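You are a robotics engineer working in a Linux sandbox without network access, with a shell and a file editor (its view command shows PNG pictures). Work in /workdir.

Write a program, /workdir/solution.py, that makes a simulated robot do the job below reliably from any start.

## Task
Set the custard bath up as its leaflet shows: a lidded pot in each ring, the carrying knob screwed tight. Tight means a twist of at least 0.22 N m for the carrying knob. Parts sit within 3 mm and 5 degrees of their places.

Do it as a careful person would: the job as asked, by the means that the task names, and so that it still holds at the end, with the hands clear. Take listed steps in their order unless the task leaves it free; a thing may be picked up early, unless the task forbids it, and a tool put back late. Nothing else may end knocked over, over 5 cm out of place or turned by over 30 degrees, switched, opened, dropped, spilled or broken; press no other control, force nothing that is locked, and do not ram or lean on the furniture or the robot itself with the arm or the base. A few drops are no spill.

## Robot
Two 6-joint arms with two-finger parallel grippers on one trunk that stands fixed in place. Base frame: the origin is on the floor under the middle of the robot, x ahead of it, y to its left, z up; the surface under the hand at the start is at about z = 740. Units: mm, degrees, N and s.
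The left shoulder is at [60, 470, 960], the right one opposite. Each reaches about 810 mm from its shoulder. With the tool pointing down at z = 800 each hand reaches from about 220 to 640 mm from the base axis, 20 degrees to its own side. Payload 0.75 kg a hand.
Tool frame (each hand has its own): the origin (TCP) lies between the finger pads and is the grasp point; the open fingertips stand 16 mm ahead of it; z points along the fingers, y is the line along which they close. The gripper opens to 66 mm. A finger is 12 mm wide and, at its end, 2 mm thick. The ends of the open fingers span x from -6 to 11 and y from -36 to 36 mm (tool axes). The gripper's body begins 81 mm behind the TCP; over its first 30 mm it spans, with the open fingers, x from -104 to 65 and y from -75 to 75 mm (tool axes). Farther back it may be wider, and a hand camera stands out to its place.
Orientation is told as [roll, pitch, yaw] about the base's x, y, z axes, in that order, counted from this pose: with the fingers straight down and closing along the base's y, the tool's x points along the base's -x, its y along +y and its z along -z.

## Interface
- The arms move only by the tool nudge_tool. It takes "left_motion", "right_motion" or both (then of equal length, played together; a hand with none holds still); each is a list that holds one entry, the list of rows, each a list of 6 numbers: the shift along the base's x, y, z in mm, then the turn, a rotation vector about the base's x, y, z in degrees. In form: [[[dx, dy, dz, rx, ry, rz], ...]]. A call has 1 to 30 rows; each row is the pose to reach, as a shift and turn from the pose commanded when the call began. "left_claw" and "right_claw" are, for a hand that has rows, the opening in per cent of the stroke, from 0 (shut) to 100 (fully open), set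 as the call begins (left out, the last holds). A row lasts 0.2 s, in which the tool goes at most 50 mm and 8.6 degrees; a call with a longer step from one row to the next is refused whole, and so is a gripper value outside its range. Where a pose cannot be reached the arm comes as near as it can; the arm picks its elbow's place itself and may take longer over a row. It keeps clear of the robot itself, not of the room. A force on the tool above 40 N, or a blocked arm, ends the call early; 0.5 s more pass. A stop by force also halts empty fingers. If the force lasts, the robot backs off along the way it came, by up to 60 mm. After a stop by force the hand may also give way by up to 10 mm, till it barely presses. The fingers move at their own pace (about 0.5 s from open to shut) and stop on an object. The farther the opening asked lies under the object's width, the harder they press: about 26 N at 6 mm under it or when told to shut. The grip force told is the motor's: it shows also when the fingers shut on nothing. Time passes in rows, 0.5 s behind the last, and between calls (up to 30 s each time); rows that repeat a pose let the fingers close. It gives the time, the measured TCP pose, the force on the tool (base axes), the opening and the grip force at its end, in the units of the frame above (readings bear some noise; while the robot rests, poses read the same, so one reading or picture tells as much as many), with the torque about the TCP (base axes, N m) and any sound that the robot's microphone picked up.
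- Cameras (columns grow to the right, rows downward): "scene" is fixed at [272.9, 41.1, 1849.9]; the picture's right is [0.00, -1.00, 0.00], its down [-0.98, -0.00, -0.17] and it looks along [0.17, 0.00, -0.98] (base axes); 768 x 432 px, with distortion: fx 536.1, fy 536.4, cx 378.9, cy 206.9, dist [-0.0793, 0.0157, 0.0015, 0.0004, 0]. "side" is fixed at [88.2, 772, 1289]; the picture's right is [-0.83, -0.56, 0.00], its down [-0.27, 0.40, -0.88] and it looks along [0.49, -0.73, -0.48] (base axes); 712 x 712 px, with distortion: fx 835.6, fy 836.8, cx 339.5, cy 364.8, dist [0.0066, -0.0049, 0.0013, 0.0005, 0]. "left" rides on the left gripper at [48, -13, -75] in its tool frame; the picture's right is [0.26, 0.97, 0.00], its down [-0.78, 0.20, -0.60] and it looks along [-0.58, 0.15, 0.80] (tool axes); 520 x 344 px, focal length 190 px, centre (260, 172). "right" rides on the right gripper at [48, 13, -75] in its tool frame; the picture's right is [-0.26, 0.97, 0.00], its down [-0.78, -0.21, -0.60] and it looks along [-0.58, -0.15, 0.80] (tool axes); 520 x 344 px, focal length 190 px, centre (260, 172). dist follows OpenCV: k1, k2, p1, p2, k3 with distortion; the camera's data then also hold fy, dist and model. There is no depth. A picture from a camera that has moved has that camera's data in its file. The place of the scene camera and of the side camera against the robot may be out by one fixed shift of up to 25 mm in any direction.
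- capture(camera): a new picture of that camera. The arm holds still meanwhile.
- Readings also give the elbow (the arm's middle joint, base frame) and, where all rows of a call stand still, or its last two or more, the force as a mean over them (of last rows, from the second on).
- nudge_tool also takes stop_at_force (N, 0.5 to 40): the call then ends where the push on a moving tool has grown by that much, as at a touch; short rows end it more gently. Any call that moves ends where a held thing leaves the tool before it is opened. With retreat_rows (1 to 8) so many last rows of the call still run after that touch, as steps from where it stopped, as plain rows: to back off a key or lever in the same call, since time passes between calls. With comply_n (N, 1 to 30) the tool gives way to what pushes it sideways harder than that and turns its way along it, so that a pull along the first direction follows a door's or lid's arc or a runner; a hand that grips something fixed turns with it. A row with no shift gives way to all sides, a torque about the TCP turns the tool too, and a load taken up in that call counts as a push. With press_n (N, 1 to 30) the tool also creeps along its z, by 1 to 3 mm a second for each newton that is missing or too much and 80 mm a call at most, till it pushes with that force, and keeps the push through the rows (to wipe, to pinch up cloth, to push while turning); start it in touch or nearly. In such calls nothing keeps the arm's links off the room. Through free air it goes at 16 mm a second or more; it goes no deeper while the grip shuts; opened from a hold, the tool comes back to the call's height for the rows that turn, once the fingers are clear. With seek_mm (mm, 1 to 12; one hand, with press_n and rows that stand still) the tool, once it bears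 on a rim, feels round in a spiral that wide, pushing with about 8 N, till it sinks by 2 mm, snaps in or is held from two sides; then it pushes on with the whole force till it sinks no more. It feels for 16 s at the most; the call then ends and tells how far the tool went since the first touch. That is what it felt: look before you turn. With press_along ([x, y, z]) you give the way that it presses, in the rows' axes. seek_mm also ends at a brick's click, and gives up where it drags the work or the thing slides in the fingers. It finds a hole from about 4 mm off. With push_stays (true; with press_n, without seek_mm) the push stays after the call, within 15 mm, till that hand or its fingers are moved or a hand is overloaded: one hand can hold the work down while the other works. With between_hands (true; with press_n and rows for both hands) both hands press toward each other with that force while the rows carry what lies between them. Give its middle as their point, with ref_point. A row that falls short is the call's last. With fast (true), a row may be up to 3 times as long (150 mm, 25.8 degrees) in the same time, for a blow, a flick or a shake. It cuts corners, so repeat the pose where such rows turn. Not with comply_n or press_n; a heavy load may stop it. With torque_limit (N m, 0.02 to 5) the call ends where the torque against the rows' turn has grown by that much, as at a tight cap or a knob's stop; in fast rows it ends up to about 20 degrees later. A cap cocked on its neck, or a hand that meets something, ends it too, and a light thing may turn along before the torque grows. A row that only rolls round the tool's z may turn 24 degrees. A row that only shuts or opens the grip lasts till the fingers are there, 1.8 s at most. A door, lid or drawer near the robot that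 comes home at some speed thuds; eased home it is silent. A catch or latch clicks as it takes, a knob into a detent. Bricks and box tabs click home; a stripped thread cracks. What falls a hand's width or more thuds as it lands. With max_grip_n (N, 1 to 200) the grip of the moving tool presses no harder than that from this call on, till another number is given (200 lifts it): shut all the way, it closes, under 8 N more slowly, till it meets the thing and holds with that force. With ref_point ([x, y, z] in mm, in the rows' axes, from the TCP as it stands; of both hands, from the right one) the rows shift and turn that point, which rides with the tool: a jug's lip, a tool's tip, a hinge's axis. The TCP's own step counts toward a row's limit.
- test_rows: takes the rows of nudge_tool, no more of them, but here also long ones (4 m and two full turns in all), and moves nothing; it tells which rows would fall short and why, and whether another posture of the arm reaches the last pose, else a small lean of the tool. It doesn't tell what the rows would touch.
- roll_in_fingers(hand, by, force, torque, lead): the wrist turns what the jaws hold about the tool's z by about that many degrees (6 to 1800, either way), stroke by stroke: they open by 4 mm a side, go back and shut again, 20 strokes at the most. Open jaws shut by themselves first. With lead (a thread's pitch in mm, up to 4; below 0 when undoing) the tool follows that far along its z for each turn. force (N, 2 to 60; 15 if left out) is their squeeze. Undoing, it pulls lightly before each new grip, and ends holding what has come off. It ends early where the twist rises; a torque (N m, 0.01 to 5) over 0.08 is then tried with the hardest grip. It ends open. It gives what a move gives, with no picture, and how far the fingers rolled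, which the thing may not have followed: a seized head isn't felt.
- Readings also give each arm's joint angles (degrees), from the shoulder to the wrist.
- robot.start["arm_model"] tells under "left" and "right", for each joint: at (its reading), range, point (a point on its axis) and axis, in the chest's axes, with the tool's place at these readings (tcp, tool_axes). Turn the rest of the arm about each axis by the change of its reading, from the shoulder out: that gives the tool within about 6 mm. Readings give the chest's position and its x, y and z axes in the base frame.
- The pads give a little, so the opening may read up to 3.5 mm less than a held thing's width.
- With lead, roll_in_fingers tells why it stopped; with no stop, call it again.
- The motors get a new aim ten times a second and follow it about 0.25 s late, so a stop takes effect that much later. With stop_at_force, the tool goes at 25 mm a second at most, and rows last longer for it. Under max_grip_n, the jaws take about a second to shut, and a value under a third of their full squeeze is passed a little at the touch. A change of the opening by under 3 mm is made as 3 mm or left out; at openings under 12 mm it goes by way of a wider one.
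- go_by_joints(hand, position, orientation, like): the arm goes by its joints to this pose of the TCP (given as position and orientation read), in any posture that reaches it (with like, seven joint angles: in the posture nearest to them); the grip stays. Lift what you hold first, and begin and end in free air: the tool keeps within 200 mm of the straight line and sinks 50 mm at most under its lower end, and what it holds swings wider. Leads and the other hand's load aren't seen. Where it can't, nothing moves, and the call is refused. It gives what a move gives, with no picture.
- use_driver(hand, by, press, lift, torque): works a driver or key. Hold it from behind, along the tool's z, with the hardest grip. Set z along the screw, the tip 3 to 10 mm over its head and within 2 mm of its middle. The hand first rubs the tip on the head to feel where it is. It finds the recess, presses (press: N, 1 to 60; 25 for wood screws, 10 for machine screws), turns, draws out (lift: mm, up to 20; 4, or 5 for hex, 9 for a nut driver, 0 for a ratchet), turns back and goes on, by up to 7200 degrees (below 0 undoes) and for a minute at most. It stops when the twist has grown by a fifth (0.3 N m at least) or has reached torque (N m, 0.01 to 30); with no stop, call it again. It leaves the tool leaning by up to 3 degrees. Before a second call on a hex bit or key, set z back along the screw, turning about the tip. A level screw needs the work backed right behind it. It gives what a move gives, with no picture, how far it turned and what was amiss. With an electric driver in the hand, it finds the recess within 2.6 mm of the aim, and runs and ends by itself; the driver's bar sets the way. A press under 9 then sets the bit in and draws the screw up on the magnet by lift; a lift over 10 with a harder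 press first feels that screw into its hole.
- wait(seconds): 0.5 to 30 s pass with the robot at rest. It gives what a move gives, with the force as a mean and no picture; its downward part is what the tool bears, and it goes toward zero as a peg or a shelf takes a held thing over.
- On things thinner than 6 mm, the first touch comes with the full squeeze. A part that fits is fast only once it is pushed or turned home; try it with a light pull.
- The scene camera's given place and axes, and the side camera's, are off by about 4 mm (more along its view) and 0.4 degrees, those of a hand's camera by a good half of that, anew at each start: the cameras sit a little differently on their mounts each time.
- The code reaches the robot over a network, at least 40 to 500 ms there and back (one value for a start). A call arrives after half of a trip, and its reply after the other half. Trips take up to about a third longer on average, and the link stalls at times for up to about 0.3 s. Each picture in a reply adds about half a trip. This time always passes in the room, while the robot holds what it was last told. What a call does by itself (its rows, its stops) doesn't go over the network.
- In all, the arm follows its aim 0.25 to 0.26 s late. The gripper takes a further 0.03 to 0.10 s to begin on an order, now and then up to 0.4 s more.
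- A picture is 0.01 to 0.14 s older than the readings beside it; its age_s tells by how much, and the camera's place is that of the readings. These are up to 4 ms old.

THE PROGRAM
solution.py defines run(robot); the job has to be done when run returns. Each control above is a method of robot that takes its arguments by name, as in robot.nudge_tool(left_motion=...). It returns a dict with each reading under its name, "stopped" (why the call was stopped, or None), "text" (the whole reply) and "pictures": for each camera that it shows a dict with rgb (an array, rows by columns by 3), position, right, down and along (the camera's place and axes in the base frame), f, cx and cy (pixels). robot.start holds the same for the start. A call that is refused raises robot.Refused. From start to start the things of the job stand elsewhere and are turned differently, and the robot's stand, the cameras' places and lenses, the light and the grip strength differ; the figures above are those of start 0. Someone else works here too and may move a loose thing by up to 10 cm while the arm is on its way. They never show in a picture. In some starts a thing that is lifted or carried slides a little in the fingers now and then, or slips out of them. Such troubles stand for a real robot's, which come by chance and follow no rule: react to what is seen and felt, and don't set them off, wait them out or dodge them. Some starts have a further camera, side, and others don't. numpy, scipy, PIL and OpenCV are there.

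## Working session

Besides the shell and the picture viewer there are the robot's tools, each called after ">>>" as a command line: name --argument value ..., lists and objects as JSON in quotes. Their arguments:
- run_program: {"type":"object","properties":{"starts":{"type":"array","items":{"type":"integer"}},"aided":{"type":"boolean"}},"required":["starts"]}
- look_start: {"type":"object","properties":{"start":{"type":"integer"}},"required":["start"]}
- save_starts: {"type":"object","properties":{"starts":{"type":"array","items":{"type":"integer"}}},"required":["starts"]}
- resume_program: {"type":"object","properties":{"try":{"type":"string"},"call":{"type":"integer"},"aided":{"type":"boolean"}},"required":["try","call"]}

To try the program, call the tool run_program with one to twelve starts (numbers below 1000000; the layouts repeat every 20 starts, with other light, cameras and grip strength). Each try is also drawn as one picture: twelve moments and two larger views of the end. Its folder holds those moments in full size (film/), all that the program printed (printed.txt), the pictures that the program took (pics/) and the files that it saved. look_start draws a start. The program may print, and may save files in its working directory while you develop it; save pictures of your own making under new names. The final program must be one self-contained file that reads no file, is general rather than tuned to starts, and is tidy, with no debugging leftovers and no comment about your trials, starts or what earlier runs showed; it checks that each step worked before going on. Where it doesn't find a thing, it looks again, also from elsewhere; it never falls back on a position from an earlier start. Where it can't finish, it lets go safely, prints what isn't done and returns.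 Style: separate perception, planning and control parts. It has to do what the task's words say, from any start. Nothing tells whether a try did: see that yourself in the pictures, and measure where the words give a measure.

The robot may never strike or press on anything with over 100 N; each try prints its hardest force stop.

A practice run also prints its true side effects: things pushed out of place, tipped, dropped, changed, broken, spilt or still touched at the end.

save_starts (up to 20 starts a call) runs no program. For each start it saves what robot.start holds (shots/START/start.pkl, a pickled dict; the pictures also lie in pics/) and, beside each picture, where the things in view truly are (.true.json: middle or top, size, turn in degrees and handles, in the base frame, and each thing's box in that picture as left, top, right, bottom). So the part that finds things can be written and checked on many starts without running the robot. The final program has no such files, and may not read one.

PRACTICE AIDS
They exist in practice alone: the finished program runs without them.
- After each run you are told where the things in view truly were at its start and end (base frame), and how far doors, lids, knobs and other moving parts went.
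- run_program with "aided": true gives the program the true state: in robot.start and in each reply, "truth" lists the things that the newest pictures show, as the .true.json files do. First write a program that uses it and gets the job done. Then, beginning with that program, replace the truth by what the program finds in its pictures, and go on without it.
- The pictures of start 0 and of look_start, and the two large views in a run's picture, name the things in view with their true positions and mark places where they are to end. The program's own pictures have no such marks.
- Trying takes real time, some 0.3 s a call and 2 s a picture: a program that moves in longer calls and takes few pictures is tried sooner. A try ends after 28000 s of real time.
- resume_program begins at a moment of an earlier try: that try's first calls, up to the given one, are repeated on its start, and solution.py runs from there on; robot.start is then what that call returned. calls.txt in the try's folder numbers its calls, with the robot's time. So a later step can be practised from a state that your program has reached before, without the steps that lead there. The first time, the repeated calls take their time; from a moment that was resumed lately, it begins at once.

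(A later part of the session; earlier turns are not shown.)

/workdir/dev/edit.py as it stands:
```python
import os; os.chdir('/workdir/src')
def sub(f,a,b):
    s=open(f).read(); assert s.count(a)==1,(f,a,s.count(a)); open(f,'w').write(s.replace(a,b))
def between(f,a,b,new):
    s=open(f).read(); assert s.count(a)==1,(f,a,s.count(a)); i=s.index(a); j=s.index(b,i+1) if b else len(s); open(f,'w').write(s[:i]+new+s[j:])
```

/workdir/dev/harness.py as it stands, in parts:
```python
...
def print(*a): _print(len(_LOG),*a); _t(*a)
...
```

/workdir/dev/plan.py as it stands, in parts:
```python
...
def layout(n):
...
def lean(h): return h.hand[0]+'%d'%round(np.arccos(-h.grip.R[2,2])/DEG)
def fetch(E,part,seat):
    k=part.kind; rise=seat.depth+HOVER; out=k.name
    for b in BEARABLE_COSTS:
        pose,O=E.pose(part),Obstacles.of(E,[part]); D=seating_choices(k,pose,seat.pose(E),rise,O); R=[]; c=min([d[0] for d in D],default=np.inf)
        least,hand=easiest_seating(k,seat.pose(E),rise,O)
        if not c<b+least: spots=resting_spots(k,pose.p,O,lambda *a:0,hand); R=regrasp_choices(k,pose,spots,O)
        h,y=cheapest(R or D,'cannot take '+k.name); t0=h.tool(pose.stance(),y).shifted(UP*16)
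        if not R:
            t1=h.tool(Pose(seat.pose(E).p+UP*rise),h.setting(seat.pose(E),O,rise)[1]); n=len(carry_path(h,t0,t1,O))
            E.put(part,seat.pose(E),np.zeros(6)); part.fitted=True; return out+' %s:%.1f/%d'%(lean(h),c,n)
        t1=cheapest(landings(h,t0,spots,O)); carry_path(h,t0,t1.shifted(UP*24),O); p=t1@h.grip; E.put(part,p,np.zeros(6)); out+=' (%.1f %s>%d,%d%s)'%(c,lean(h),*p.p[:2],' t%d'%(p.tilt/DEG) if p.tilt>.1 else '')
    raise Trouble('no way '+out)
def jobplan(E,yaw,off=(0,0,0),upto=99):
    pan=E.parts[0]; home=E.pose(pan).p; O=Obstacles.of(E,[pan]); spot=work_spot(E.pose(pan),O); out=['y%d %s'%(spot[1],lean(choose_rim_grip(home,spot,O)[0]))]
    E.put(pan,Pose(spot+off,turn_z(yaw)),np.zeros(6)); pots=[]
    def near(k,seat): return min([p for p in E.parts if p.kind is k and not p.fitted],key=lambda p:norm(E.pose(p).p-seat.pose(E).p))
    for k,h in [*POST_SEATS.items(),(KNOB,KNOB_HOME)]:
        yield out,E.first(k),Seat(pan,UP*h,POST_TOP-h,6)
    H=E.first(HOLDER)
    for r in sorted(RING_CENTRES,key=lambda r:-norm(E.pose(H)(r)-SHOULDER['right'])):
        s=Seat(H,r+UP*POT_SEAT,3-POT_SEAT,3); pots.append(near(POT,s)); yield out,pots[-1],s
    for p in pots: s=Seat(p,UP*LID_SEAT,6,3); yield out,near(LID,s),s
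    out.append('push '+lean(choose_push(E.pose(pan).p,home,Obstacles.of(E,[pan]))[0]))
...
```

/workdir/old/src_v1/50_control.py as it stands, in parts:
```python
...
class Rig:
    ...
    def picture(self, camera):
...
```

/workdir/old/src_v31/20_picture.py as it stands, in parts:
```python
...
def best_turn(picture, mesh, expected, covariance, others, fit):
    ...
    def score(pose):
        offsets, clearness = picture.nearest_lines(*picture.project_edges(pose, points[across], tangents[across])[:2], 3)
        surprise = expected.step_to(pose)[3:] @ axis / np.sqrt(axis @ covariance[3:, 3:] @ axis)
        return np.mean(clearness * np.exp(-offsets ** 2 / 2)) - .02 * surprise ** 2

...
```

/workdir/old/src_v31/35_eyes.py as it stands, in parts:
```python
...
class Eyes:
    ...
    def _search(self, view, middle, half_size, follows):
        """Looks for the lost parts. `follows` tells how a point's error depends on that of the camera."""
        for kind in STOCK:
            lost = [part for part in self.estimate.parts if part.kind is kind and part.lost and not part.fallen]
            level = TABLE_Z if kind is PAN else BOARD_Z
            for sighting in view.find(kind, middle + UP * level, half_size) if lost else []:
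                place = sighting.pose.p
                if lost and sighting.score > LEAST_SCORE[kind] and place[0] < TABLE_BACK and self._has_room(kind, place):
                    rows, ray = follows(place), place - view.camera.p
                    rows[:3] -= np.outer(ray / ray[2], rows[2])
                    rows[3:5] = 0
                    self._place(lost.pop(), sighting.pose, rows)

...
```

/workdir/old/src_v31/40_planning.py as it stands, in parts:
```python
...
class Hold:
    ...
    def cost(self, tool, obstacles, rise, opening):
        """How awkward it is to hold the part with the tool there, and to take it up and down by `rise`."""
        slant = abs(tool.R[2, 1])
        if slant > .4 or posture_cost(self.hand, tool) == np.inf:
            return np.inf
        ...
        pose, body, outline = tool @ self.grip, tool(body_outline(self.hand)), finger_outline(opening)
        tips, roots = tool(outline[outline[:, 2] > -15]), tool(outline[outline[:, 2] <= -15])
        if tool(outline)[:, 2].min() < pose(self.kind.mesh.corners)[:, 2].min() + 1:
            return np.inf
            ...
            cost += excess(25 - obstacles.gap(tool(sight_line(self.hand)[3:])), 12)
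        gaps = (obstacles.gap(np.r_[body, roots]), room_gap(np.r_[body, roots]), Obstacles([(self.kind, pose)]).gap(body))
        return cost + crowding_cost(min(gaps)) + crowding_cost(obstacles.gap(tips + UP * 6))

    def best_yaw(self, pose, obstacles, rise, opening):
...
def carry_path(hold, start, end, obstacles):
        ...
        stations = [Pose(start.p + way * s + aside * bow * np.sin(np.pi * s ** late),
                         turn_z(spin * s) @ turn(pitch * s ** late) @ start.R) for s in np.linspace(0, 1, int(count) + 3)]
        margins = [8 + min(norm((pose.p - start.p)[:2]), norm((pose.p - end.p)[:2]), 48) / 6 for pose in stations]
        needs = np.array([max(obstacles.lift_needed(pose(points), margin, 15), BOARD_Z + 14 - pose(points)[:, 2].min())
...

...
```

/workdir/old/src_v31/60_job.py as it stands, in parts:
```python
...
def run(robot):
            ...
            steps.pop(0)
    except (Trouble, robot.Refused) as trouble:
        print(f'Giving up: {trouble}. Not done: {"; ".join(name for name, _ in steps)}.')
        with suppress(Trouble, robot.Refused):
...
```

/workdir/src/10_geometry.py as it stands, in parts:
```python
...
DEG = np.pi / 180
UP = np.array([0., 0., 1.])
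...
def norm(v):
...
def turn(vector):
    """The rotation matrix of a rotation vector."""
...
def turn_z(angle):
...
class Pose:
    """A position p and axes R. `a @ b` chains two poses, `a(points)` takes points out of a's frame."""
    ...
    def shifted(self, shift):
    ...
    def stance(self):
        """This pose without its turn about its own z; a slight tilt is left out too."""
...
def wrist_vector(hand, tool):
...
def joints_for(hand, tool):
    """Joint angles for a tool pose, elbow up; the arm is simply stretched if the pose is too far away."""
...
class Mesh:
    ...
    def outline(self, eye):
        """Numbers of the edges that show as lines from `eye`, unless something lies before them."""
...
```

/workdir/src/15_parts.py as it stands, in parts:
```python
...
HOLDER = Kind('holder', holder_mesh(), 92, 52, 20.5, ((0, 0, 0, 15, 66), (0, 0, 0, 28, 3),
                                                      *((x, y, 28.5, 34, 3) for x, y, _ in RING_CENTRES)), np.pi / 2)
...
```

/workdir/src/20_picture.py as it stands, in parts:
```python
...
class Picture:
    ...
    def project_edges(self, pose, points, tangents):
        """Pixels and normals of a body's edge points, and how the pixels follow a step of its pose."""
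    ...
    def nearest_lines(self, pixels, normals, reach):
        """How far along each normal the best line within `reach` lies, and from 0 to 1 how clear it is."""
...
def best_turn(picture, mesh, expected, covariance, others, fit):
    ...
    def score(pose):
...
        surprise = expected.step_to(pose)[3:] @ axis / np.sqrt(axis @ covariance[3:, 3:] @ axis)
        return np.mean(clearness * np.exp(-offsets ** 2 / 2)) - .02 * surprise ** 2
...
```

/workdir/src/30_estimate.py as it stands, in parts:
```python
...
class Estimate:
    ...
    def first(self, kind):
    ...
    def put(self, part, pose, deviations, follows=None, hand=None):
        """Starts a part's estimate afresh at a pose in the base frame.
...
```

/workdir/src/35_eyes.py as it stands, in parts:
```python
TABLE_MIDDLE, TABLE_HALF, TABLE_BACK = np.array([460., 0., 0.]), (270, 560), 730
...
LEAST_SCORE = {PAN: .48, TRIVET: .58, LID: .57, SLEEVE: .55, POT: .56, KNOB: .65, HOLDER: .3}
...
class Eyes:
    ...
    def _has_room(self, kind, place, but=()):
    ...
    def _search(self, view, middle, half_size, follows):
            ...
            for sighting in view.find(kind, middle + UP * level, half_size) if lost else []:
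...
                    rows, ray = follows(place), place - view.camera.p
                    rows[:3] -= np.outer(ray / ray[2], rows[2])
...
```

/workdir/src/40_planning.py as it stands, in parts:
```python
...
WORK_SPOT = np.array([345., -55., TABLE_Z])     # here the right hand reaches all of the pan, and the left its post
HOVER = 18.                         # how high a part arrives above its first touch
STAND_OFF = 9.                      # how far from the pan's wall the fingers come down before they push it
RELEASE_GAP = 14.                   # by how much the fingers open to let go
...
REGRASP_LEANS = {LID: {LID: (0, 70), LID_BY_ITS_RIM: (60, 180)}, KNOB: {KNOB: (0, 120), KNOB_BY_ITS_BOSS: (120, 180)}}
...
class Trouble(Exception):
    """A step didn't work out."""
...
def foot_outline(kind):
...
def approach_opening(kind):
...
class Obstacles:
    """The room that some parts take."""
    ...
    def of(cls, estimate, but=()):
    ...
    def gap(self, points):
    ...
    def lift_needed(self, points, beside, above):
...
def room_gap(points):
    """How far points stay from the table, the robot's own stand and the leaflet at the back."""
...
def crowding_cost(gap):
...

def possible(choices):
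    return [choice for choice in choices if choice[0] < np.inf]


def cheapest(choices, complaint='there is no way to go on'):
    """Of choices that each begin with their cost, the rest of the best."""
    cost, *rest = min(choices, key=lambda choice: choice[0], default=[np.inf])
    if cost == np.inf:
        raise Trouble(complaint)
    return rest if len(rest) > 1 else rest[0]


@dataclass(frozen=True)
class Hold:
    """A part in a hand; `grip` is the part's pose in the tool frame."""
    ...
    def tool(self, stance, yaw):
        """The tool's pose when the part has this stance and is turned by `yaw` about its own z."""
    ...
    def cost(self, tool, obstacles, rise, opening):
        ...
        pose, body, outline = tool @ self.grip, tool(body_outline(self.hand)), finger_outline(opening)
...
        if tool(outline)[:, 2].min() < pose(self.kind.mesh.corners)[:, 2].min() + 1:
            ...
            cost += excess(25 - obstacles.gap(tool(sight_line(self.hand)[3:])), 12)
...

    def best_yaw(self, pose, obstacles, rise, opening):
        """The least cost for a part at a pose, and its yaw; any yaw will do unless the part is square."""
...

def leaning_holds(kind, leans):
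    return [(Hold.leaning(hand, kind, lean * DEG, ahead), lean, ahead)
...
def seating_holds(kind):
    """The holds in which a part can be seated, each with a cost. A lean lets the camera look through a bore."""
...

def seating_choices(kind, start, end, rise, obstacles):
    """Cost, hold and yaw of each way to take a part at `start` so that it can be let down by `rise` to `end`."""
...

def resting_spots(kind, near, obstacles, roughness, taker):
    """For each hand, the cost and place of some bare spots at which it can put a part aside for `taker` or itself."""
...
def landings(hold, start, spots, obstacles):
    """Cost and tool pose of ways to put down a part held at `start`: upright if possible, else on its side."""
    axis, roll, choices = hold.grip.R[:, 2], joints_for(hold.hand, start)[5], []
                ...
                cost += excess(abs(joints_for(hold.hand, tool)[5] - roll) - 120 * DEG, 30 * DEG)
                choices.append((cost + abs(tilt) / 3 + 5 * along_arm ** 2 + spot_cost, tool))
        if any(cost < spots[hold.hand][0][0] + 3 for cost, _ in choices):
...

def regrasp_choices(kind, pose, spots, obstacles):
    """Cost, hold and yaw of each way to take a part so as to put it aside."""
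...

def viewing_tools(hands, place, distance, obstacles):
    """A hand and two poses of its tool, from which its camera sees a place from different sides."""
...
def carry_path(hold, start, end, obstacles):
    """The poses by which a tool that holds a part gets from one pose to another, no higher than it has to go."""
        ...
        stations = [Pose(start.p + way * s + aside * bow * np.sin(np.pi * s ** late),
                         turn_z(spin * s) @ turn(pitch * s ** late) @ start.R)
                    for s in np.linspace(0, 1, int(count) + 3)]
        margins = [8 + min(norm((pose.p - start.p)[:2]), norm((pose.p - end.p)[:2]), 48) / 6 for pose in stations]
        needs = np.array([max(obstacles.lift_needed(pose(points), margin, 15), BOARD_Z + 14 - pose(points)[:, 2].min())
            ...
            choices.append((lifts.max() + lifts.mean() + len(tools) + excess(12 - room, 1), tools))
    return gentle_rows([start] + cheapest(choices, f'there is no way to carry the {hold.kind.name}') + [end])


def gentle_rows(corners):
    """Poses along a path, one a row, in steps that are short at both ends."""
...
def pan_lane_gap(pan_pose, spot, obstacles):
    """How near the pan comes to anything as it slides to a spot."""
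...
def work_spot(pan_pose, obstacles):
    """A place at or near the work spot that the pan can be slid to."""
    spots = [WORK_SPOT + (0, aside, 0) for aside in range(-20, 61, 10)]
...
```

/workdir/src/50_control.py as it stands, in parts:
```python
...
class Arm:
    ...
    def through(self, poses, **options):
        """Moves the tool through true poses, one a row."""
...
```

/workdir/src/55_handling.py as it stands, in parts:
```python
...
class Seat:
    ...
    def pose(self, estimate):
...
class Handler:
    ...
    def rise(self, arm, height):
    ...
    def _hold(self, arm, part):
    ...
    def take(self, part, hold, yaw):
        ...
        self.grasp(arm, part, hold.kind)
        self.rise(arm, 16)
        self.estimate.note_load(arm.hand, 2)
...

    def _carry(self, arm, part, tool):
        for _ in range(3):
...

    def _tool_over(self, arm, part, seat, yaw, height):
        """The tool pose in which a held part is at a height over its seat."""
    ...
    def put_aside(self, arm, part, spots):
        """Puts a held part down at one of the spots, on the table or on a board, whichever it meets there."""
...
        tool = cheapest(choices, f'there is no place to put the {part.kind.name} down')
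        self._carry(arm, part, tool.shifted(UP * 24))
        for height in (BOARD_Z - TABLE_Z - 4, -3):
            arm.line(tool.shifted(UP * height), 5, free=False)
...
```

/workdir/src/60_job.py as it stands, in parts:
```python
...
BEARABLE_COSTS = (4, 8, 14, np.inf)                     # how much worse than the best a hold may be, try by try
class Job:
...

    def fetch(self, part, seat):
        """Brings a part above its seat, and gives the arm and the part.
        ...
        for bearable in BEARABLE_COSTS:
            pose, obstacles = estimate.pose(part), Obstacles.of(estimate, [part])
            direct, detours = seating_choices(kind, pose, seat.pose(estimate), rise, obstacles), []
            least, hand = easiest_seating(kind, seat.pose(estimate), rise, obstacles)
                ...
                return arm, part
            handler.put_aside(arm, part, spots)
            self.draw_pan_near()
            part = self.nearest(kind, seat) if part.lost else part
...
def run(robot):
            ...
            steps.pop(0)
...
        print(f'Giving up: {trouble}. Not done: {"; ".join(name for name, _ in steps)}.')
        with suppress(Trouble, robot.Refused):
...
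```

```bash
cd /workdir/dev; python - <<'E'
from edit import *
sub('20_picture.py',"""        offsets, clearness = picture.nearest_lines(*picture.project_edges(pose, points[across], tangents[across])[:2], 3)
""","""        pixels, normals, _ = picture.project_edges(pose, points[across], tangents[across])
        offsets, clearness = picture.nearest_lines(pixels, normals, 3)
""")
sub('35_eyes.py',"""                place = sighting.pose.p
                if lost and sighting.score > LEAST_SCORE[kind] and place[0] < TABLE_BACK and self._has_room(kind, place):
""","""                place, clear = sighting.pose.p, sighting.score > LEAST_SCORE[kind]
                if lost and clear and place[0] < TABLE_BACK and self._has_room(kind, place):
""")
sub('40_planning.py',"""        gaps = (obstacles.gap(np.r_[body, roots]), room_gap(np.r_[body, roots]), Obstacles([(self.kind, pose)]).gap(body))
        return cost + crowding_cost(min(gaps)) + crowding_cost(obstacles.gap(tips + UP * 6))
""","""        gap = min(obstacles.gap(bulk), room_gap(bulk), Obstacles([(self.kind, pose)]).gap(body))
        return cost + crowding_cost(gap) + crowding_cost(obstacles.gap(tips + UP * 6))
""")
sub('40_planning.py',"tips, roots = tool(outline[outline[:, 2] > -15]), tool(outline[outline[:, 2] <= -15])","tips, bulk = tool(outline[outline[:, 2] > -15]), np.r_[body, tool(outline[outline[:, 2] <= -15])]")
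sub('40_planning.py',"""                         turn_z(spin * s) @ turn(pitch * s ** late) @ start.R) for s in np.linspace(0, 1, int(count) + 3)]
""","""                         turn_z(spin * s) @ turn(pitch * s ** late) @ start.R)
                    for s in np.linspace(0, 1, int(count) + 3)]
""")
sub('40_planning.py',"""    spots = [WORK_SPOT + (0, aside, 0) for aside in range(-20, 61, 10)]
    return min(spots, key=lambda spot: norm(spot - WORK_SPOT) + 6 * max(12 - pan_lane_gap(pan_pose, spot, obstacles), 0))""","""    spots = [WORK_SPOT + (0, aside, 0) for aside in range(-20, 61, 10)]
    return cheapest([(norm(spot - WORK_SPOT) + 6 * max(12 - pan_lane_gap(pan_pose, spot, obstacles), 0), spot)
                     for spot in spots])""")
sub('60_job.py',"""    except (Trouble, robot.Refused) as trouble:
        print(f'Giving up""","""    except Exception as trouble:
        print(f'Giving up""")
E
(python plan.py 0 1 2 3 4 5 6 7 8 9 > /tmp/a.txt 2>&1 & python plan.py 10 11 12 13 14 15 16 17 18 19 > /tmp/b.txt 2>&1; wait); cat /tmp/a.txt /tmp/b.txt | sed 's/trivet\|sleeve\|holder\|knob\|pot\|lid//g; s/ |  / |/g' | cut -c1-260
```

```text
0 -88 y-55 r10 |l20:5.1/63 |l25:2.2/28 |r5:1.0/34 |(inf r20>560,-370) r0:0.0/31 |r0:3.2/34 |r5:1.1/38 |r5:1.1/25 |r5:1.0/30 |l15:0.7/22 |l0:0.0/28 |(17.3 l0>280,150) r30:3.1/26 |l30:3.1/42 | push r5 14
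1 -94 y-55 r0 |l20:5.2/35 |l25:2.3/30 |r5:1.0/34 |(inf r20>560,-370) r0:0.0/30 |r0:2.3/32 |r5:1.1/38 |r5:1.1/20 |r5:1.0/27 |l20:1.3/21 |l5:0.1/28 |(16.4 l0>280,130) r25:2.1/30 |l30:3.0/44 | push r0 14
2 -93 y-55 r10 |l20:5.1/35 |l25:2.3/30 |r5:1.0/34 |(inf r20>560,-370) r0:0.0/31 |r0:2.3/32 |r5:1.1/38 |r5:1.1/20 |r5:1.0/27 |l15:0.7/21 |l0:0.0/28 |(15.9 l0>280,150) r30:3.1/26 |l25:2.4/42 | push r0 14
3 -87 y-55 r10 |l20:5.1/34 |l25:2.3/28 |r5:1.0/34 |(inf r20>560,-350) r0:0.0/29 |r0:2.7/34 |r5:1.1/37 |r5:1.1/25 |r5:1.0/30 |l15:0.8/21 |l5:0.1/28 |(19.6 l0>280,150) r30:3.1/26 |l30:3.3/43 | push r5 14
4 -67 y-55 r0 |l20:5.1/40 |l25:2.3/29 |r5:1.0/34 |(inf r20>560,-350) r0:0.0/30 | !!! there is no way to carry the  5
5 -104 y-55 r5 |l20:5.1/35 |l25:2.3/29 |r5:1.1/34 |(inf r30>360,-290) r0:0.0/27 |r0:2.4/32 |r5:1.1/38 |r5:1.0/20 |r5:1.0/31 |l20:1.9/22 |l5:0.1/28 |(16.2 l0>280,130) r25:2.1/30 |l25:2.1/38 | push r5 15
6 -70 y-55 r15 |l20:5.1/34 |l25:2.4/30 |r5:1.0/34 |(inf r20>560,-370) r0:0.0/31 |r0:3.1/30 |r5:1.1/26 |r5:1.1/30 |r5:1.0/27 |l5:0.1/21 |(9.1 l0>280,150) r30:3.1/26 |l5:0.1/30 |(5.2 l0>280,150) r30:3.2/26 | push r5 16
7 -111 y-55 r10 |l20:5.1/34 |l25:2.3/29 |r5:1.0/34 |(inf r20>560,-370) r0:0.0/31 |r0:2.3/30 |r5:1.1/36 |r5:1.1/20 |r5:1.0/29 |l25:2.1/39 |l0:0.0/27 |(inf l0>280,130) r25:2.1/32 |l20:1.4/39 | push r5 16
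8 -71 y-55 r0 |l20:5.1/42 |l25:2.4/30 |r5:1.0/33 |(inf r20>540,-350) r0:0.0/29 |r5:4.1/23 |r5:1.1/26 |r5:1.1/29 |r5:1.0/26 |l10:0.3/21 |(10.7 l0>280,150) r30:3.1/26 |l5:0.1/31 |(5.4 l0>280,150) r30:3.2/26 | push r5 16
9 -114 y-55 r15 |l20:5.1/34 |l25:2.6/30 |r10:1.2/34 |(inf r30>360,-270) r0:0.0/23 |r0:2.2/29 |r5:1.2/33 |r5:1.0/20 |r5:1.0/29 |l25:2.4/37 |l5:0.1/27 |(15.6 l0>280,130) r25:2.1/32 |l20:1.3/39 | push r5 15
10 -76 y-55 r20 |l20:5.1/35 |l25:2.3/30 |r5:1.0/34 |(inf r20>560,-370) r0:0.0/31 |r0:2.6/30 |r5:1.1/24 |r5:1.1/28 |r5:1.0/27 |l10:0.3/22 |(10.0 l0>280,150) r30:3.1/26 |l0:0.0/31 |(4.7 l0>280,150) r30:3.2/26 | push r5 16
11 -106 y-55 r0 |l20:5.1/35 |l25:2.6/30 |r5:1.0/35 |(inf r30>360,-290) r0:0.0/27 |r0:1.9/21 |r5:1.1/39 |r5:1.0/20 |r5:1.0/31 |l20:1.6/23 |l5:0.1/28 |(14.7 l0>280,130) r25:2.1/30 |l20:1.7/39 | push r5 14
12 -107 y-55 r10 |l20:5.1/63 |l25:2.5/29 |r0:0.9/34 |(inf r20>540,-370) r0:0.0/30 |r0:1.9/20 |r5:1.1/37 |r5:1.0/20 |r5:1.0/28 |l25:1.9/36 |l5:0.1/27 |(18.2 l0>280,130) r25:2.1/30 |l20:1.9/40 | push r5 14
13 -76 y-55 r15 |l20:5.1/34 |l25:2.6/30 |r5:1.0/35 |(inf r20>560,-370) r0:0.0/31 |r0:3.0/30 |r5:1.1/24 |r5:1.1/29 |r5:1.0/30 |l10:0.3/21 |(10.0 l0>280,150) r30:3.1/26 |l0:0.0/30 |(4.8 l0>280,150) r30:3.2/26 | push r5 15
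14 -89 y-55 r15 |l20:5.1/48 |l25:2.3/29 |r0:0.9/34 |(inf r20>520,-470) r0:0.0/38 |r5:3.8/21 |r5:1.1/38 |r5:1.1/25 |r5:1.0/30 |l15:0.7/21 |l0:0.0/29 |(inf l0>280,150) r30:3.1/26 |l25:2.8/43 | push r10 15
15 -73 y-55 r5 |l20:5.1/35 |l25:2.3/30 |r5:1.0/34 |(inf r20>560,-370) r0:0.0/31 |r0:2.3/30 |r5:1.1/24 |r5:1.1/30 |r5:1.0/27 |l10:0.3/22 |(11.0 l0>280,150) r30:3.1/26 |l5:0.1/32 |(5.9 l0>280,150) r30:3.2/26 | push r5 16
16 -104 y-55 r15 |l20:5.1/35 |l25:2.3/30 |r5:1.0/34 |(inf r30>540,-470) r0:0.0/36 |r0:2.4/34 |r5:1.1/37 |r5:1.0/20 |r5:1.0/28 |l20:1.5/41 |l0:0.0/28 |(15.7 l0>280,130) r25:2.1/30 |l20:1.9/42 | push r5 16
17 -100 y-55 r10 |l20:5.1/57 |l25:2.3/30 |r5:1.0/33 |(inf r20>520,-470) r0:0.0/37 |r0:2.3/32 |r5:1.1/37 |r5:1.1/24 |r5:1.0/30 |l20:1.3/22 |l0:0.1/28 |(inf l0>280,130) r25:2.1/30 |l25:2.3/38 | push r0 15
18 -82 y-55 r5 |l20:5.1/35 |l25:2.3/62 |r5:1.0/34 |(inf r20>560,-350) r0:0.0/30 |r0:3.5/34 |r5:1.1/31 |r5:1.1/22 |r5:1.0/30 |l10:0.3/21 |l0:0.0/29 |(12.5 l0>280,150) r30:3.1/26 |l30:3.6/43 | push r0 15
19 -110 y-55 r10 |l20:5.1/56 |l25:2.3/30 |r0:0.9/33 |(inf r20>540,-350) r0:0.0/29 |r0:2.2/30 |r5:1.1/35 |r5:1.1/19 |r5:1.0/28 |l25:2.0/39 |l5:0.1/27 |(inf l0>280,130) r25:2.1/31 |l20:1.7/37 | push r5 14
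```

```bash
cd /workdir/dev; cat > /tmp/k.py <<'E'
import sys; sys.path.insert(0,'/workdir/dev')
import plan,lib
from plan import *
cp=carry_path
def c(hold,a,b,O):
    try: r=cp(hold,a,b,O)
    except Trouble: r=None
    if r is None or len(r)>55:
        print(hold.kind.name,lean(hold),r and len(r),a.p,b.p,joints_for(hold.hand,a)/DEG,joints_for(hold.hand,b)/DEG,norm(wrist_vector(hold.hand,b)))
        sm=lib.is_smooth
        def s(h,T):
            J=np.array([joints_for(h,t) for t in T]); print('   n',len(T),'step',round(abs(np.diff(J,axis=0)).max()/DEG),'max',round(abs(J).max()/DEG),'reach',round(max(norm(wrist_vector(h,t)) for t in T)),'z',round(max(t.p[2] for t in T))) if len(T)<50 else 0; return sm(h,T)
        lib.is_smooth=s
        try: return cp(hold,a,b,O)
        finally: lib.is_smooth=sm
    return r
plan.carry_path=c
for n in (0,4):
    rs=np.random.RandomState(n); E=layout(n); yaw=rs.uniform(-115,-65)
    try:
        for out,part,seat in jobplan(E,yaw*DEG,np.r_[rs.uniform(-8,8,2),0]):
            fetch(E,part,seat)
            if n==0: break
    except Trouble as e: print(e)
E
python /tmp/k.py
```

```text
trivet l20 63 [579.48 332.79 794.43] [343.93 -49.57 909.93] [ -11.29   38.46   87.39  -15.66   37.48 -140.23] [-64.04  38.91  62.31   9.19  60.7  152.73] 546.6460153279054
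   n 35 step 358 max 179 reach 547 z 910
   n 35 step 358 max 179 reach 547 z 910
   n 38 step 358 max 179 reach 547 z 910
   n 45 step 358 max 180 reach 557 z 910
   n 38 step 357 max 179 reach 547 z 910
   n 45 step 358 max 179 reach 547 z 910
   n 42 step 359 max 179 reach 559 z 910
   n 42 step 357 max 179 reach 547 z 910
pot r0 None [ 444.3  -235.07  822.  ] [367.15   3.46 864.  ] [31.44 30.08 93.98  0.   55.94 -8.56] [ 57.03  49.83  48.66   0.    81.51 147.03] 573.8129015829874
   n 24 step 7 max 147 reach 596 z 953
   n 24 step 7 max 147 reach 596 z 953
   n 24 step 10 max 147 reach 596 z 953
   n 31 step 13 max 147 reach 596 z 953
   n 24 step 7 max 147 reach 595 z 953
   n 31 step 6 max 147 reach 592 z 879
   n 28 step 12 max 147 reach 596 z 953
   n 42 step 16 max 147 reach 596 z 953
   n 28 step 6 max 147 reach 600 z 888
   n 42 step 17 max 147 reach 628 z 864
   n 41 step 355 max 178 reach 596 z 953
   n 41 step 355 max 178 reach 596 z 953
   n 41 step 355 max 180 reach 596 z 953
   n 41 step 355 max 178 reach 596 z 953
   n 41 step 355 max 178 reach 596 z 953
   n 41 step 355 max 179 reach 589 z 864
   n 41 step 354 max 179 reach 596 z 953
   n 42 step 354 max 179 reach 596 z 953
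   n 41 step 355 max 179 reach 599 z 864
   n 42 step 355 max 178 reach 628 z 864
there is no way to carry the pot
```

```bash
cd /workdir/dev; python - <<'E'
from edit import *
between('40_planning.py',"    def best_yaw(self","def leaning_holds",'''    def yaw_costs(self, pose, obstacles, rise, opening):
        """The cost at each yaw of a part at a pose; any yaw will do unless the part is square."""
        yaws = pose.yaw + np.arange(4) * np.pi / 2 if self.kind is HOLDER else np.arange(0, 360, 10) * DEG
        return [(self.cost(self.tool(pose.stance(), yaw), obstacles, rise, opening), yaw) for yaw in yaws]

    def taking(self, pose, obstacles):
        """The least cost at which a part at a pose can be taken, and the yaw for it."""
        lift = max(obstacles.lift_needed(pose(foot_outline(self.kind)), 0, 18), 50)
        return min(self.yaw_costs(pose, obstacles, lift, approach_opening(self.kind)))

    def arrivals(self, pose, obstacles, rise):
        """Cost and tool pose of the ways to arrive by `rise` above a pose to which the part is then let down."""
        return [(cost, self.tool(Pose(pose.p + UP * rise), yaw))
                for cost, yaw in self.yaw_costs(pose, obstacles, rise, self.kind.grip_width + RELEASE_GAP)]


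''')
between('40_planning.py',"def possible(choices)","def cheapest",'''def possible(choices):
    """Of choices that each begin with their cost, those that can be made, the best first."""
    return sorted((choice for choice in choices if choice[0] < np.inf), key=lambda choice: choice[0])


def least_cost(choices):
    return min((choice[0] for choice in choices), default=np.inf)


''')
between('40_planning.py',"def cheapest","@dataclass(frozen=True)\nclass Hold",'''def cheapest(choices, complaint='there is no way to go on'):
    """The best of the choices, without its cost."""
    if least_cost(choices) == np.inf:
        raise Trouble(complaint)
    _, *rest = possible(choices)[0]
    return rest if len(rest) > 1 else rest[0]


''')
between('40_planning.py',"def seating_choices","def resting_spots",'''def best_move(holds, pose, arrivals, obstacles):
    """Cost, hold and yaw of the best way to take a part at a pose and carry it off.

    `holds` come each with a cost. `arrivals` gives, for a hold and the tool's pose in it, where the tool may go.
    """
    choices = []
    for hold, cost in holds:
        taking, yaw = hold.taking(pose, obstacles)
        if taking < np.inf:
            start = hold.tool(pose.stance(), yaw).shifted(UP * LIFT_OFF)
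            ends = possible(arrivals(hold, start))[:1]
            choices.append((cost + taking + least_cost(ends), hold, yaw, start, ends))
    for cost, hold, yaw, start, ends in possible(choices)[:16]:
        if first_path(hold, start, ends, obstacles):
            return cost, hold, yaw
    return np.inf, None, None


def best_seating(kind, pose, end, rise, obstacles):
    """The best move of a part to where it can be let down by `rise` to `end`."""
    return best_move(seating_holds(kind), pose, lambda hold, _: hold.arrivals(end, obstacles, rise), obstacles)


def easiest_seating(kind, end, rise, obstacles):
    """The least cost at which such a part can be let down by `rise` to `end`, and the hand that does it."""
    return min((cost + least_cost(hold.arrivals(end, obstacles, rise)), hold.hand)
               for hold, cost in seating_holds(kind))


''')
sub('40_planning.py','"""Cost and tool pose of ways to put down a part held at `start`: upright if possible, else on its side."""','"""Cost and tool pose of ways to bring a part held at `start` over a spot: upright, or else on its side."""')
sub('40_planning.py',"5 * along_arm ** 2 + spot_cost, tool))","5 * along_arm ** 2 + spot_cost, tool.shifted(UP * LANDING)))")
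between('40_planning.py',"def regrasp_choices","def viewing_tools",'''def best_detour(kind, pose, spots, obstacles):
    """The best move of a part to one of the spots, where it can then be taken anew."""
    holds = []
    for grasped, (least, most) in REGRASP_LEANS.get(kind, {kind: (0, 180)}).items():
        leans = [lean for lean in range(least, most + 1, 10) if abs(lean - pose.tilt / DEG) < 70]
        holds += [(hold, lean / 40) for hold, lean, _ in leaning_holds(grasped, leans)]
    return best_move(holds, pose, partial(landings, spots=spots, obstacles=obstacles), obstacles)


''')
sub('40_planning.py',"HOVER = 18.                         # how high a part arrives above its first touch\n","""LIFT_OFF = 16.                      # how far a part is lifted before it is carried
HOVER, LANDING = 18., 24.           # how high a part arrives above its first touch in the bath, and above the table
""")
sub('40_planning.py',"""    return gentle_rows([start] + cheapest(choices, f'there is no way to carry the {hold.kind.name}') + [end])
""","""    return gentle_rows([start] + cheapest(choices) + [end]) if choices else None


def first_path(hold, start, ends, obstacles):
    \"\"\"The path to the best of some tool poses, each with its cost, to which there is one; or None.\"\"\"
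    return next(filter(None, (carry_path(hold, start, end, obstacles) for _, end in possible(ends)[:12])), None)
""")
sub('55_handling.py',"self.rise(arm, 16)","self.rise(arm, LIFT_OFF)")
between('55_handling.py',"    def _carry(","    def _tool_over",'''    def _carry(self, arm, part, ends):
        """Carries a held part to the best of some tool poses, and gives that pose."""
        for _ in range(3):
            path = first_path(self._hold(arm, part), arm.tool, ends, Obstacles.of(self.estimate, [part]))
            if not path:
                raise Trouble(f'there is no way to carry the {part.kind.name} as it is held')
            if not arm.through(path):
                return path[-1]
        raise Trouble(f'the {arm.hand} arm was stopped as it carried the {part.kind.name}')

    def bring(self, arm, part, seat):
        """Carries a held part to just above its seat."""
        obstacles = Obstacles.of(self.estimate, [part])
        self._carry(arm, part, self._hold(arm, part).arrivals(seat.pose(self.estimate), obstacles, seat.depth + HOVER))

''')
sub('55_handling.py',"""        choices = landings(self._hold(arm, part), arm.tool, spots, Obstacles.of(self.estimate, [part]))
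        tool = cheapest(choices, f'there is no place to put the {part.kind.name} down')
        self._carry(arm, part, tool.shifted(UP * 24))
""","""        ends = landings(self._hold(arm, part), arm.tool, spots, Obstacles.of(self.estimate, [part]))
        tool = self._carry(arm, part, ends).shifted(-LANDING * UP)
""")
between('60_job.py',"            pose, obstacles = estimate.pose(part), Obstacles.of(estimate, [part])\n            direct","            handler.put_aside(arm, part, spots)\n            self.draw",'''            pose, end, obstacles = estimate.pose(part), seat.pose(estimate), Obstacles.of(estimate, [part])
            direct, detour = best_seating(kind, pose, end, rise, obstacles), []
            least, hand = easiest_seating(kind, end, rise, obstacles)
            if direct[0] >= least + bearable:
                spots = handler.resting_spots(part, hand if pose.tilt < 30 * DEG else None)
                detour = possible([best_detour(kind, pose, spots, obstacles)])
            arm = handler.take(part, *cheapest(detour or [direct], f'no hand can take the {kind.name} where it is'))
            if not detour:
                handler.bring(arm, part, seat)
                return arm, part
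''')
s=open('/workdir/dev/plan.py').read(); i=s.index('def fetch('); j=s.index('def jobplan')
s=s[:i]+'''def fetch(E,part,seat):
    k=part.kind; rise=seat.depth+HOVER; out=k.name
    for b in BEARABLE_COSTS:
        pose,O=E.pose(part),Obstacles.of(E,[part]); D=best_seating(k,pose,seat.pose(E),rise,O); R=[]; c=D[0]
        least,hand=easiest_seating(k,seat.pose(E),rise,O)
        if not c<b+least: spots=resting_spots(k,pose.p,O,lambda *a:0,hand if pose.tilt<.5 else None); R=possible([best_detour(k,pose,spots,O)])
        h,y=cheapest(R or [D],'cannot take '+k.name); t0=h.tool(pose.stance(),y).shifted(UP*16)
        if not R:
            n=len(first_path(h,t0,h.arrivals(seat.pose(E),O,rise),O))
            E.put(part,seat.pose(E),np.zeros(6)); part.fitted=True; return out+' %s:%.1f/%d'%(lean(h),c,n)
        t1=first_path(h,t0,landings(h,t0,spots,O),O)[-1].shifted(-UP*LANDING); p=t1@h.grip; E.put(part,p,np.zeros(6)); out+=' (%.1f %s>%d,%d%s)'%(c,lean(h),*p.p[:2],' t%d'%(p.tilt/DEG) if p.tilt>.1 else '')
    raise Trouble('no way '+out)
'''+s[j:].replace("E=layout(n)","E=layout(n%20)").replace("rs.uniform(-115,-65)","rs.uniform(-115,-65) if n<20 else rs.uniform(-135,-45)").replace("rs.uniform(-8,8,2)","rs.uniform(-8,8,2)*(1+(n>19))")
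open('/workdir/dev/plan.py','w').write(s)
E
(python plan.py 4 $(seq 20 39) > /tmp/a.txt 2>&1 & python plan.py $(seq 40 59) > /tmp/b.txt 2>&1; wait); cat /tmp/a.txt /tmp/b.txt | sed 's/trivet.*knob//; s/pot\|lid//g; s/ |  / |/g; s/\/[0-9]*//g' | cut -c1-200
```

```text
4 -67 y-55 r0 |(inf r20>560,-350) r0:0.0 |r5:4.0 |r5:1.1 |r5:1.1 |r5:1.0 |l5:0.1 |(8.6 l0>280,150) r30:3.1 |l5:0.1 |(6.3 l0>280,150) r30:3.2 | push r0 21
20 -82 y-55 r10 |(inf r20>560,-370) r0:0.0 |r5:5.5 |r5:1.1 |r5:1.1 |r5:1.0 |l10:0.4 |l0:0.0 |(12.7 l0>280,150) r30:3.1 |l30:3.7 | push r10 19
21 -131 y-55 r0 |(inf r20>340,-250) r0:0.0 |r0:2.2 |r5:1.3 |r5:1.0 |r5:1.0 |l0:0.0 |l30:3.6 |l10:0.3 |(11.4 l0>280,150) r30:3.1 | push r0 19
22 -116 y-55 r10 |(inf r20>560,-370) r0:0.0 |r0:1.8 |r5:1.2 |r5:1.0 |r5:1.0 |l25:2.4 |l0:0.0 |(15.8 l0>280,130) r25:2.2 |l20:1.3 | push r5 19
23 -88 y-55 r10 |(inf r20>560,-350) r0:0.0 |r5:4.6 |r5:1.1 |r5:1.1 |r5:1.0 |l15:0.7 |l0:0.0 |(inf l0>280,150) r30:3.1 |l25:3.0 | push r10 20
24 -49 y-55 r0 |(inf r20>560,-350) r0:0.0 |r5:3.7 |r5:1.6 |r5:1.0 |r5:1.0 |l0:0.0 |(4.4 l0>280,150) r30:3.1 |l5:0.1 |(8.6 l0>280,150) r30:3.1 | push r5 22
25 -57 y-55 r5 |(inf r30>360,-290) r0:0.0 |r0:1.9 |r5:1.1 |r5:1.0 |r5:1.0 |l5:0.1 |(7.9 l0>280,150) r30:3.1 |l10:0.3 |(9.4 l0>280,150) r30:3.2 | push r0 21
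26 -107 y-55 r15 |(inf r20>560,-370) r0:0.0 |r0:2.9 |r5:1.2 |r5:1.0 |r5:1.0 |l20:1.7 |l0:0.0 |(14.2 l0>280,130) r25:2.1 |l20:1.4 | push r5 18
27 -97 y-55 r10 |(inf r20>560,-370) r0:0.0 |r5:4.3 |r5:1.1 |r5:1.1 |r5:1.0 |l15:1.1 |l0:0.0 |(15.5 l0>280,150) r30:3.1 |l25:2.3 | push r10 18
28 -69 y-55 r0 |(inf r20>540,-350) r0:0.0 |r0:2.0 |r5:1.1 |r5:1.1 |r5:1.0 |l10:0.3 |(11.1 l0>280,150) r30:3.1 |l5:0.2 |(7.3 l0>280,150) r30:3.2 | push r0 21
29 -57 y-55 r15 |(inf r30>360,-270) r0:0.0 |r5:1.5 |r5:1.1 |r5:1.0 |r5:1.0 |l5:0.2 |(7.8 l0>280,150) r30:3.1 |l10:0.3 |(10.1 l0>280,150) r30:3.2 | push r0 21
30 -77 y-55 r20 |(inf r20>560,-370) r0:0.0 |r0:3.1 |r5:1.1 |r5:1.1 |r5:1.0 |l10:0.3 |(9.9 l0>280,150) r30:3.1 |l0:0.0 |(4.6 l0>280,150) r30:3.2 | push r5 21
31 -109 y-55 r0 |(inf r30>360,-290) r0:0.0 |r5:4.3 |r5:1.4 |r5:1.0 |r5:1.0 |l25:2.0 |l5:0.1 |(inf l0>280,130) r25:2.1 |l20:1.3 | push r5 18
32 -58 y-55 r10 |(inf r20>540,-370) r0:0.0 |r0:2.2 |r5:1.1 |r5:1.1 |r5:1.0 |l5:0.1 |(6.3 l0>280,150) r30:3.1 |l5:0.1 |(7.5 l0>280,150) r30:3.2 | push r0 22
33 -113 y-55 r15 |(inf r20>560,-370) r0:0.0 |r5:2.0 |r5:1.1 |r5:1.0 |r5:1.0 |l25:2.2 |l5:0.1 |(18.5 l0>280,130) r25:2.1 |l20:1.4 | push r5 20
34 -132 y-55 r15 |(inf r20>520,-470) r0:0.0 |r5:1.4 |r5:1.2 |r5:1.0 |r5:1.0 |l5:0.1 |(5.0 l0>280,110) r20:1.5 |l15:0.8 |(inf l0>280,110) r20:1.4 | push r10 22
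35 -94 y-55 r5 |(inf r20>560,-370) r0:0.0 |r0:2.1 |r5:1.1 |r5:1.1 |r5:1.0 |l15:1.0 |l5:0.1 |(16.1 l0>280,150) r30:3.1 |l30:2.9 | push r5 19
36 -69 y-55 r15 |(inf r30>360,-270) r0:0.0 |r5:4.2 |r5:1.1 |r5:1.1 |r5:1.0 |l5:0.1 |(8.4 l0>280,150) r30:3.3 |l0:0.0 |(4.8 l0>280,150) r30:3.4 | push r10 23
37 -50 y-55 r10 |(inf r20>520,-470) r0:0.0 |r5:1.7 |r5:1.1 |r5:1.0 |r5:1.0 |l5:0.1 |(5.7 l0>320,130) r30:2.9 |l10:0.4 |(11.8 l0>280,150) r30:3.1 | push r0 23
38 -100 y-55 r5 |(inf r20>560,-350) r0:0.0 |r5:4.6 |r5:1.2 |r5:1.1 |r5:1.0 |l20:1.3 |l0:0.0 |(inf l0>280,130) r25:2.1 |l20:1.7 | push r10 20
39 -86 y-55 r10 |(inf r20>540,-350) r0:0.0 |r5:4.5 |r5:1.1 |r5:1.1 |r5:1.0 |l10:0.5 |l0:0.0 |(8.6 l0>280,150) r30:3.1 |l30:3.2 | push r5 19
40 -98 y-55 r10 |(inf r20>560,-370) r0:0.0 |r0:2.3 |r5:1.1 |r5:1.1 |r5:1.0 |l15:0.7 |l0:0.0 |(14.6 l0>280,150) r30:3.1 |l20:1.8 | push r0 19
41 -112 y-55 r0 |(inf r20>560,-370) r0:0.0 |r5:1.9 |r5:1.1 |r5:1.0 |r5:1.0 |l20:1.6 |l0:0.0 |(15.4 l0>280,150) r30:3.1 |l15:1.1 | push r5 19
42 -101 y-55 r10 |(inf r20>560,-370) r0:0.0 |r5:4.4 |r5:1.2 |r5:1.1 |r5:1.0 |l20:1.4 |l0:0.0 |(inf l0>280,130) r25:2.1 |l20:1.9 | push r10 19
43 -125 y-55 r10 |(inf r20>560,-350) r0:0.0 |r5:1.2 |r5:1.2 |r5:1.0 |r5:1.0 |l30:3.8 |l5:0.1 |(9.0 l0>280,110) r20:1.4 |l15:1.0 | push r5 19
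44 -60 y-55 r0 |(inf r20>560,-350) r0:0.0 |r0:2.5 |r5:1.1 |r5:1.1 |r5:1.0 |l0:0.0 |(5.3 l0>280,150) r30:3.2 |l5:0.1 |(5.8 l0>280,150) r30:3.3 | push r5 23
45 -46 y-55 r5 |(inf r30>360,-290) r0:0.0 |r5:1.8 |r5:1.1 |r5:1.0 |r5:1.0 |l5:0.1 |(5.6 l0>300,130) r25:2.5 |l10:0.5 |(16.9 l0>300,130) r25:2.5 | push r0 23
46 -64 y-55 r15 |(inf r20>560,-370) r0:0.0 |r0:2.3 |r5:1.1 |r5:1.1 |r5:1.0 |l10:0.3 |(8.8 l0>280,150) r30:3.1 |l5:0.3 |(7.9 l0>280,150) r30:3.2 | push r5 21
47 -125 y-55 r10 |(inf r20>560,-370) r0:0.0 |r0:2.7 |r0:2.6 |r5:1.0 |r5:1.0 |l30:3.4 |l0:0.1 |(8.2 l0>280,130) r25:2.1 |l15:0.8 | push r10 18
48 -133 y-55 r0 |(inf r20>540,-350) r0:0.0 |r0:2.2 |r5:1.2 |r5:1.0 |r5:1.0 |l5:0.1 |(5.3 l0>280,110) r20:1.5 |l15:0.7 |(inf l0>280,130) r25:2.2 | push r5 20
49 -108 y-55 r15 |(inf r30>360,-250) r0:0.0 |r0:2.7 |r5:1.2 |r5:1.0 |r5:1.0 |l20:1.3 |l5:0.1 |(13.6 l0>280,150) r30:3.1 |l15:1.2 | push r5 19
50 -90 y-55 r20 |(inf r20>560,-370) r0:0.0 |r0:2.1 |r5:1.1 |r5:1.1 |r5:1.0 |l15:0.7 |l5:0.1 |(17.5 l0>280,150) r30:3.1 |l30:3.2 | push r5 19
51 -74 y-55 r0 |(inf r30>360,-290) r0:0.0 |r0:2.3 |r5:1.1 |r5:1.1 |r5:1.0 |l10:0.3 |(9.4 l0>280,150) r30:3.1 |l5:0.1 |(5.3 l0>280,150) r30:3.2 | push r10 21
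52 -61 y-55 r10 |(inf r20>540,-370) r0:0.0 |r5:1.6 |r5:1.1 |r5:1.1 |r5:1.0 |l5:0.1 |(6.9 l0>280,150) r30:3.1 |l5:0.1 |(8.4 l0>280,150) r30:3.2 | push r5 21
53 -59 y-55 r15 |(inf r20>560,-370) r0:0.0 |r0:2.4 |r5:1.1 |r5:1.1 |r5:1.0 |l5:0.1 |(7.7 l0>280,150) r30:3.1 |l5:0.2 |(8.1 l0>280,150) r30:3.2 | push r10 22
54 -97 y-55 r15 |(inf r20>520,-470) r0:0.0 |r0:1.6 |r5:1.1 |r5:1.1 |r5:1.0 |l20:1.3 |l5:0.1 |(inf l0>280,130) r25:2.1 |l30:2.8 | push r5 20
55 -127 y-55 r5 |(inf r20>560,-370) r0:0.0 |r0:2.1 |r0:1.9 |r5:1.0 |r5:1.0 |l5:0.1 |l30:4.0 |l15:0.7 |(inf l0>280,130) r25:2.1 | push r5 20
56 -46 y-55 r15 |(inf r30>360,-250) r0:0.0 |r0:2.2 |r5:1.2 |r5:1.0 |r5:1.0 |l0:0.0 |(4.2 l0>280,150) r30:3.1 |l10:0.3 |(10.3 l0>280,150) r30:3.1 | push r5 22
57 -127 y-55 r10 |(inf r20>520,-470) r0:0.0 |r5:1.3 |r5:1.2 |r5:1.0 |r5:1.0 |l0:0.0 |l30:3.6 |l15:0.7 |(15.6 l0>280,130) r25:2.2 | push r0 21
58 -102 y-55 r5 |(inf r20>560,-350) r0:0.0 |r0:2.4 |r5:1.1 |r5:1.1 |r5:1.0 |l20:1.3 |l0:0.0 |(17.5 l0>280,130) r25:2.1 |l25:1.9 | push r0 21
59 -52 y-55 r10 |(inf r20>540,-350) r0:0.0 |r0:2.6 |r5:1.1 |r5:1.1 |r5:1.0 |l0:0.0 |(4.8 l0>280,150) r30:3.1 |l5:0.1 |(8.4 l0>280,150) r30:3.2 | push r0 24
```

```bash
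cd /workdir; cp -r src old/src_v32; python dev/build.py dev; df -h /workdir | tail -1; du -sh runs
```

```text
2342 lines
/dev/vda        252G  8.3G   73G  11% /
6.6G	runs
```

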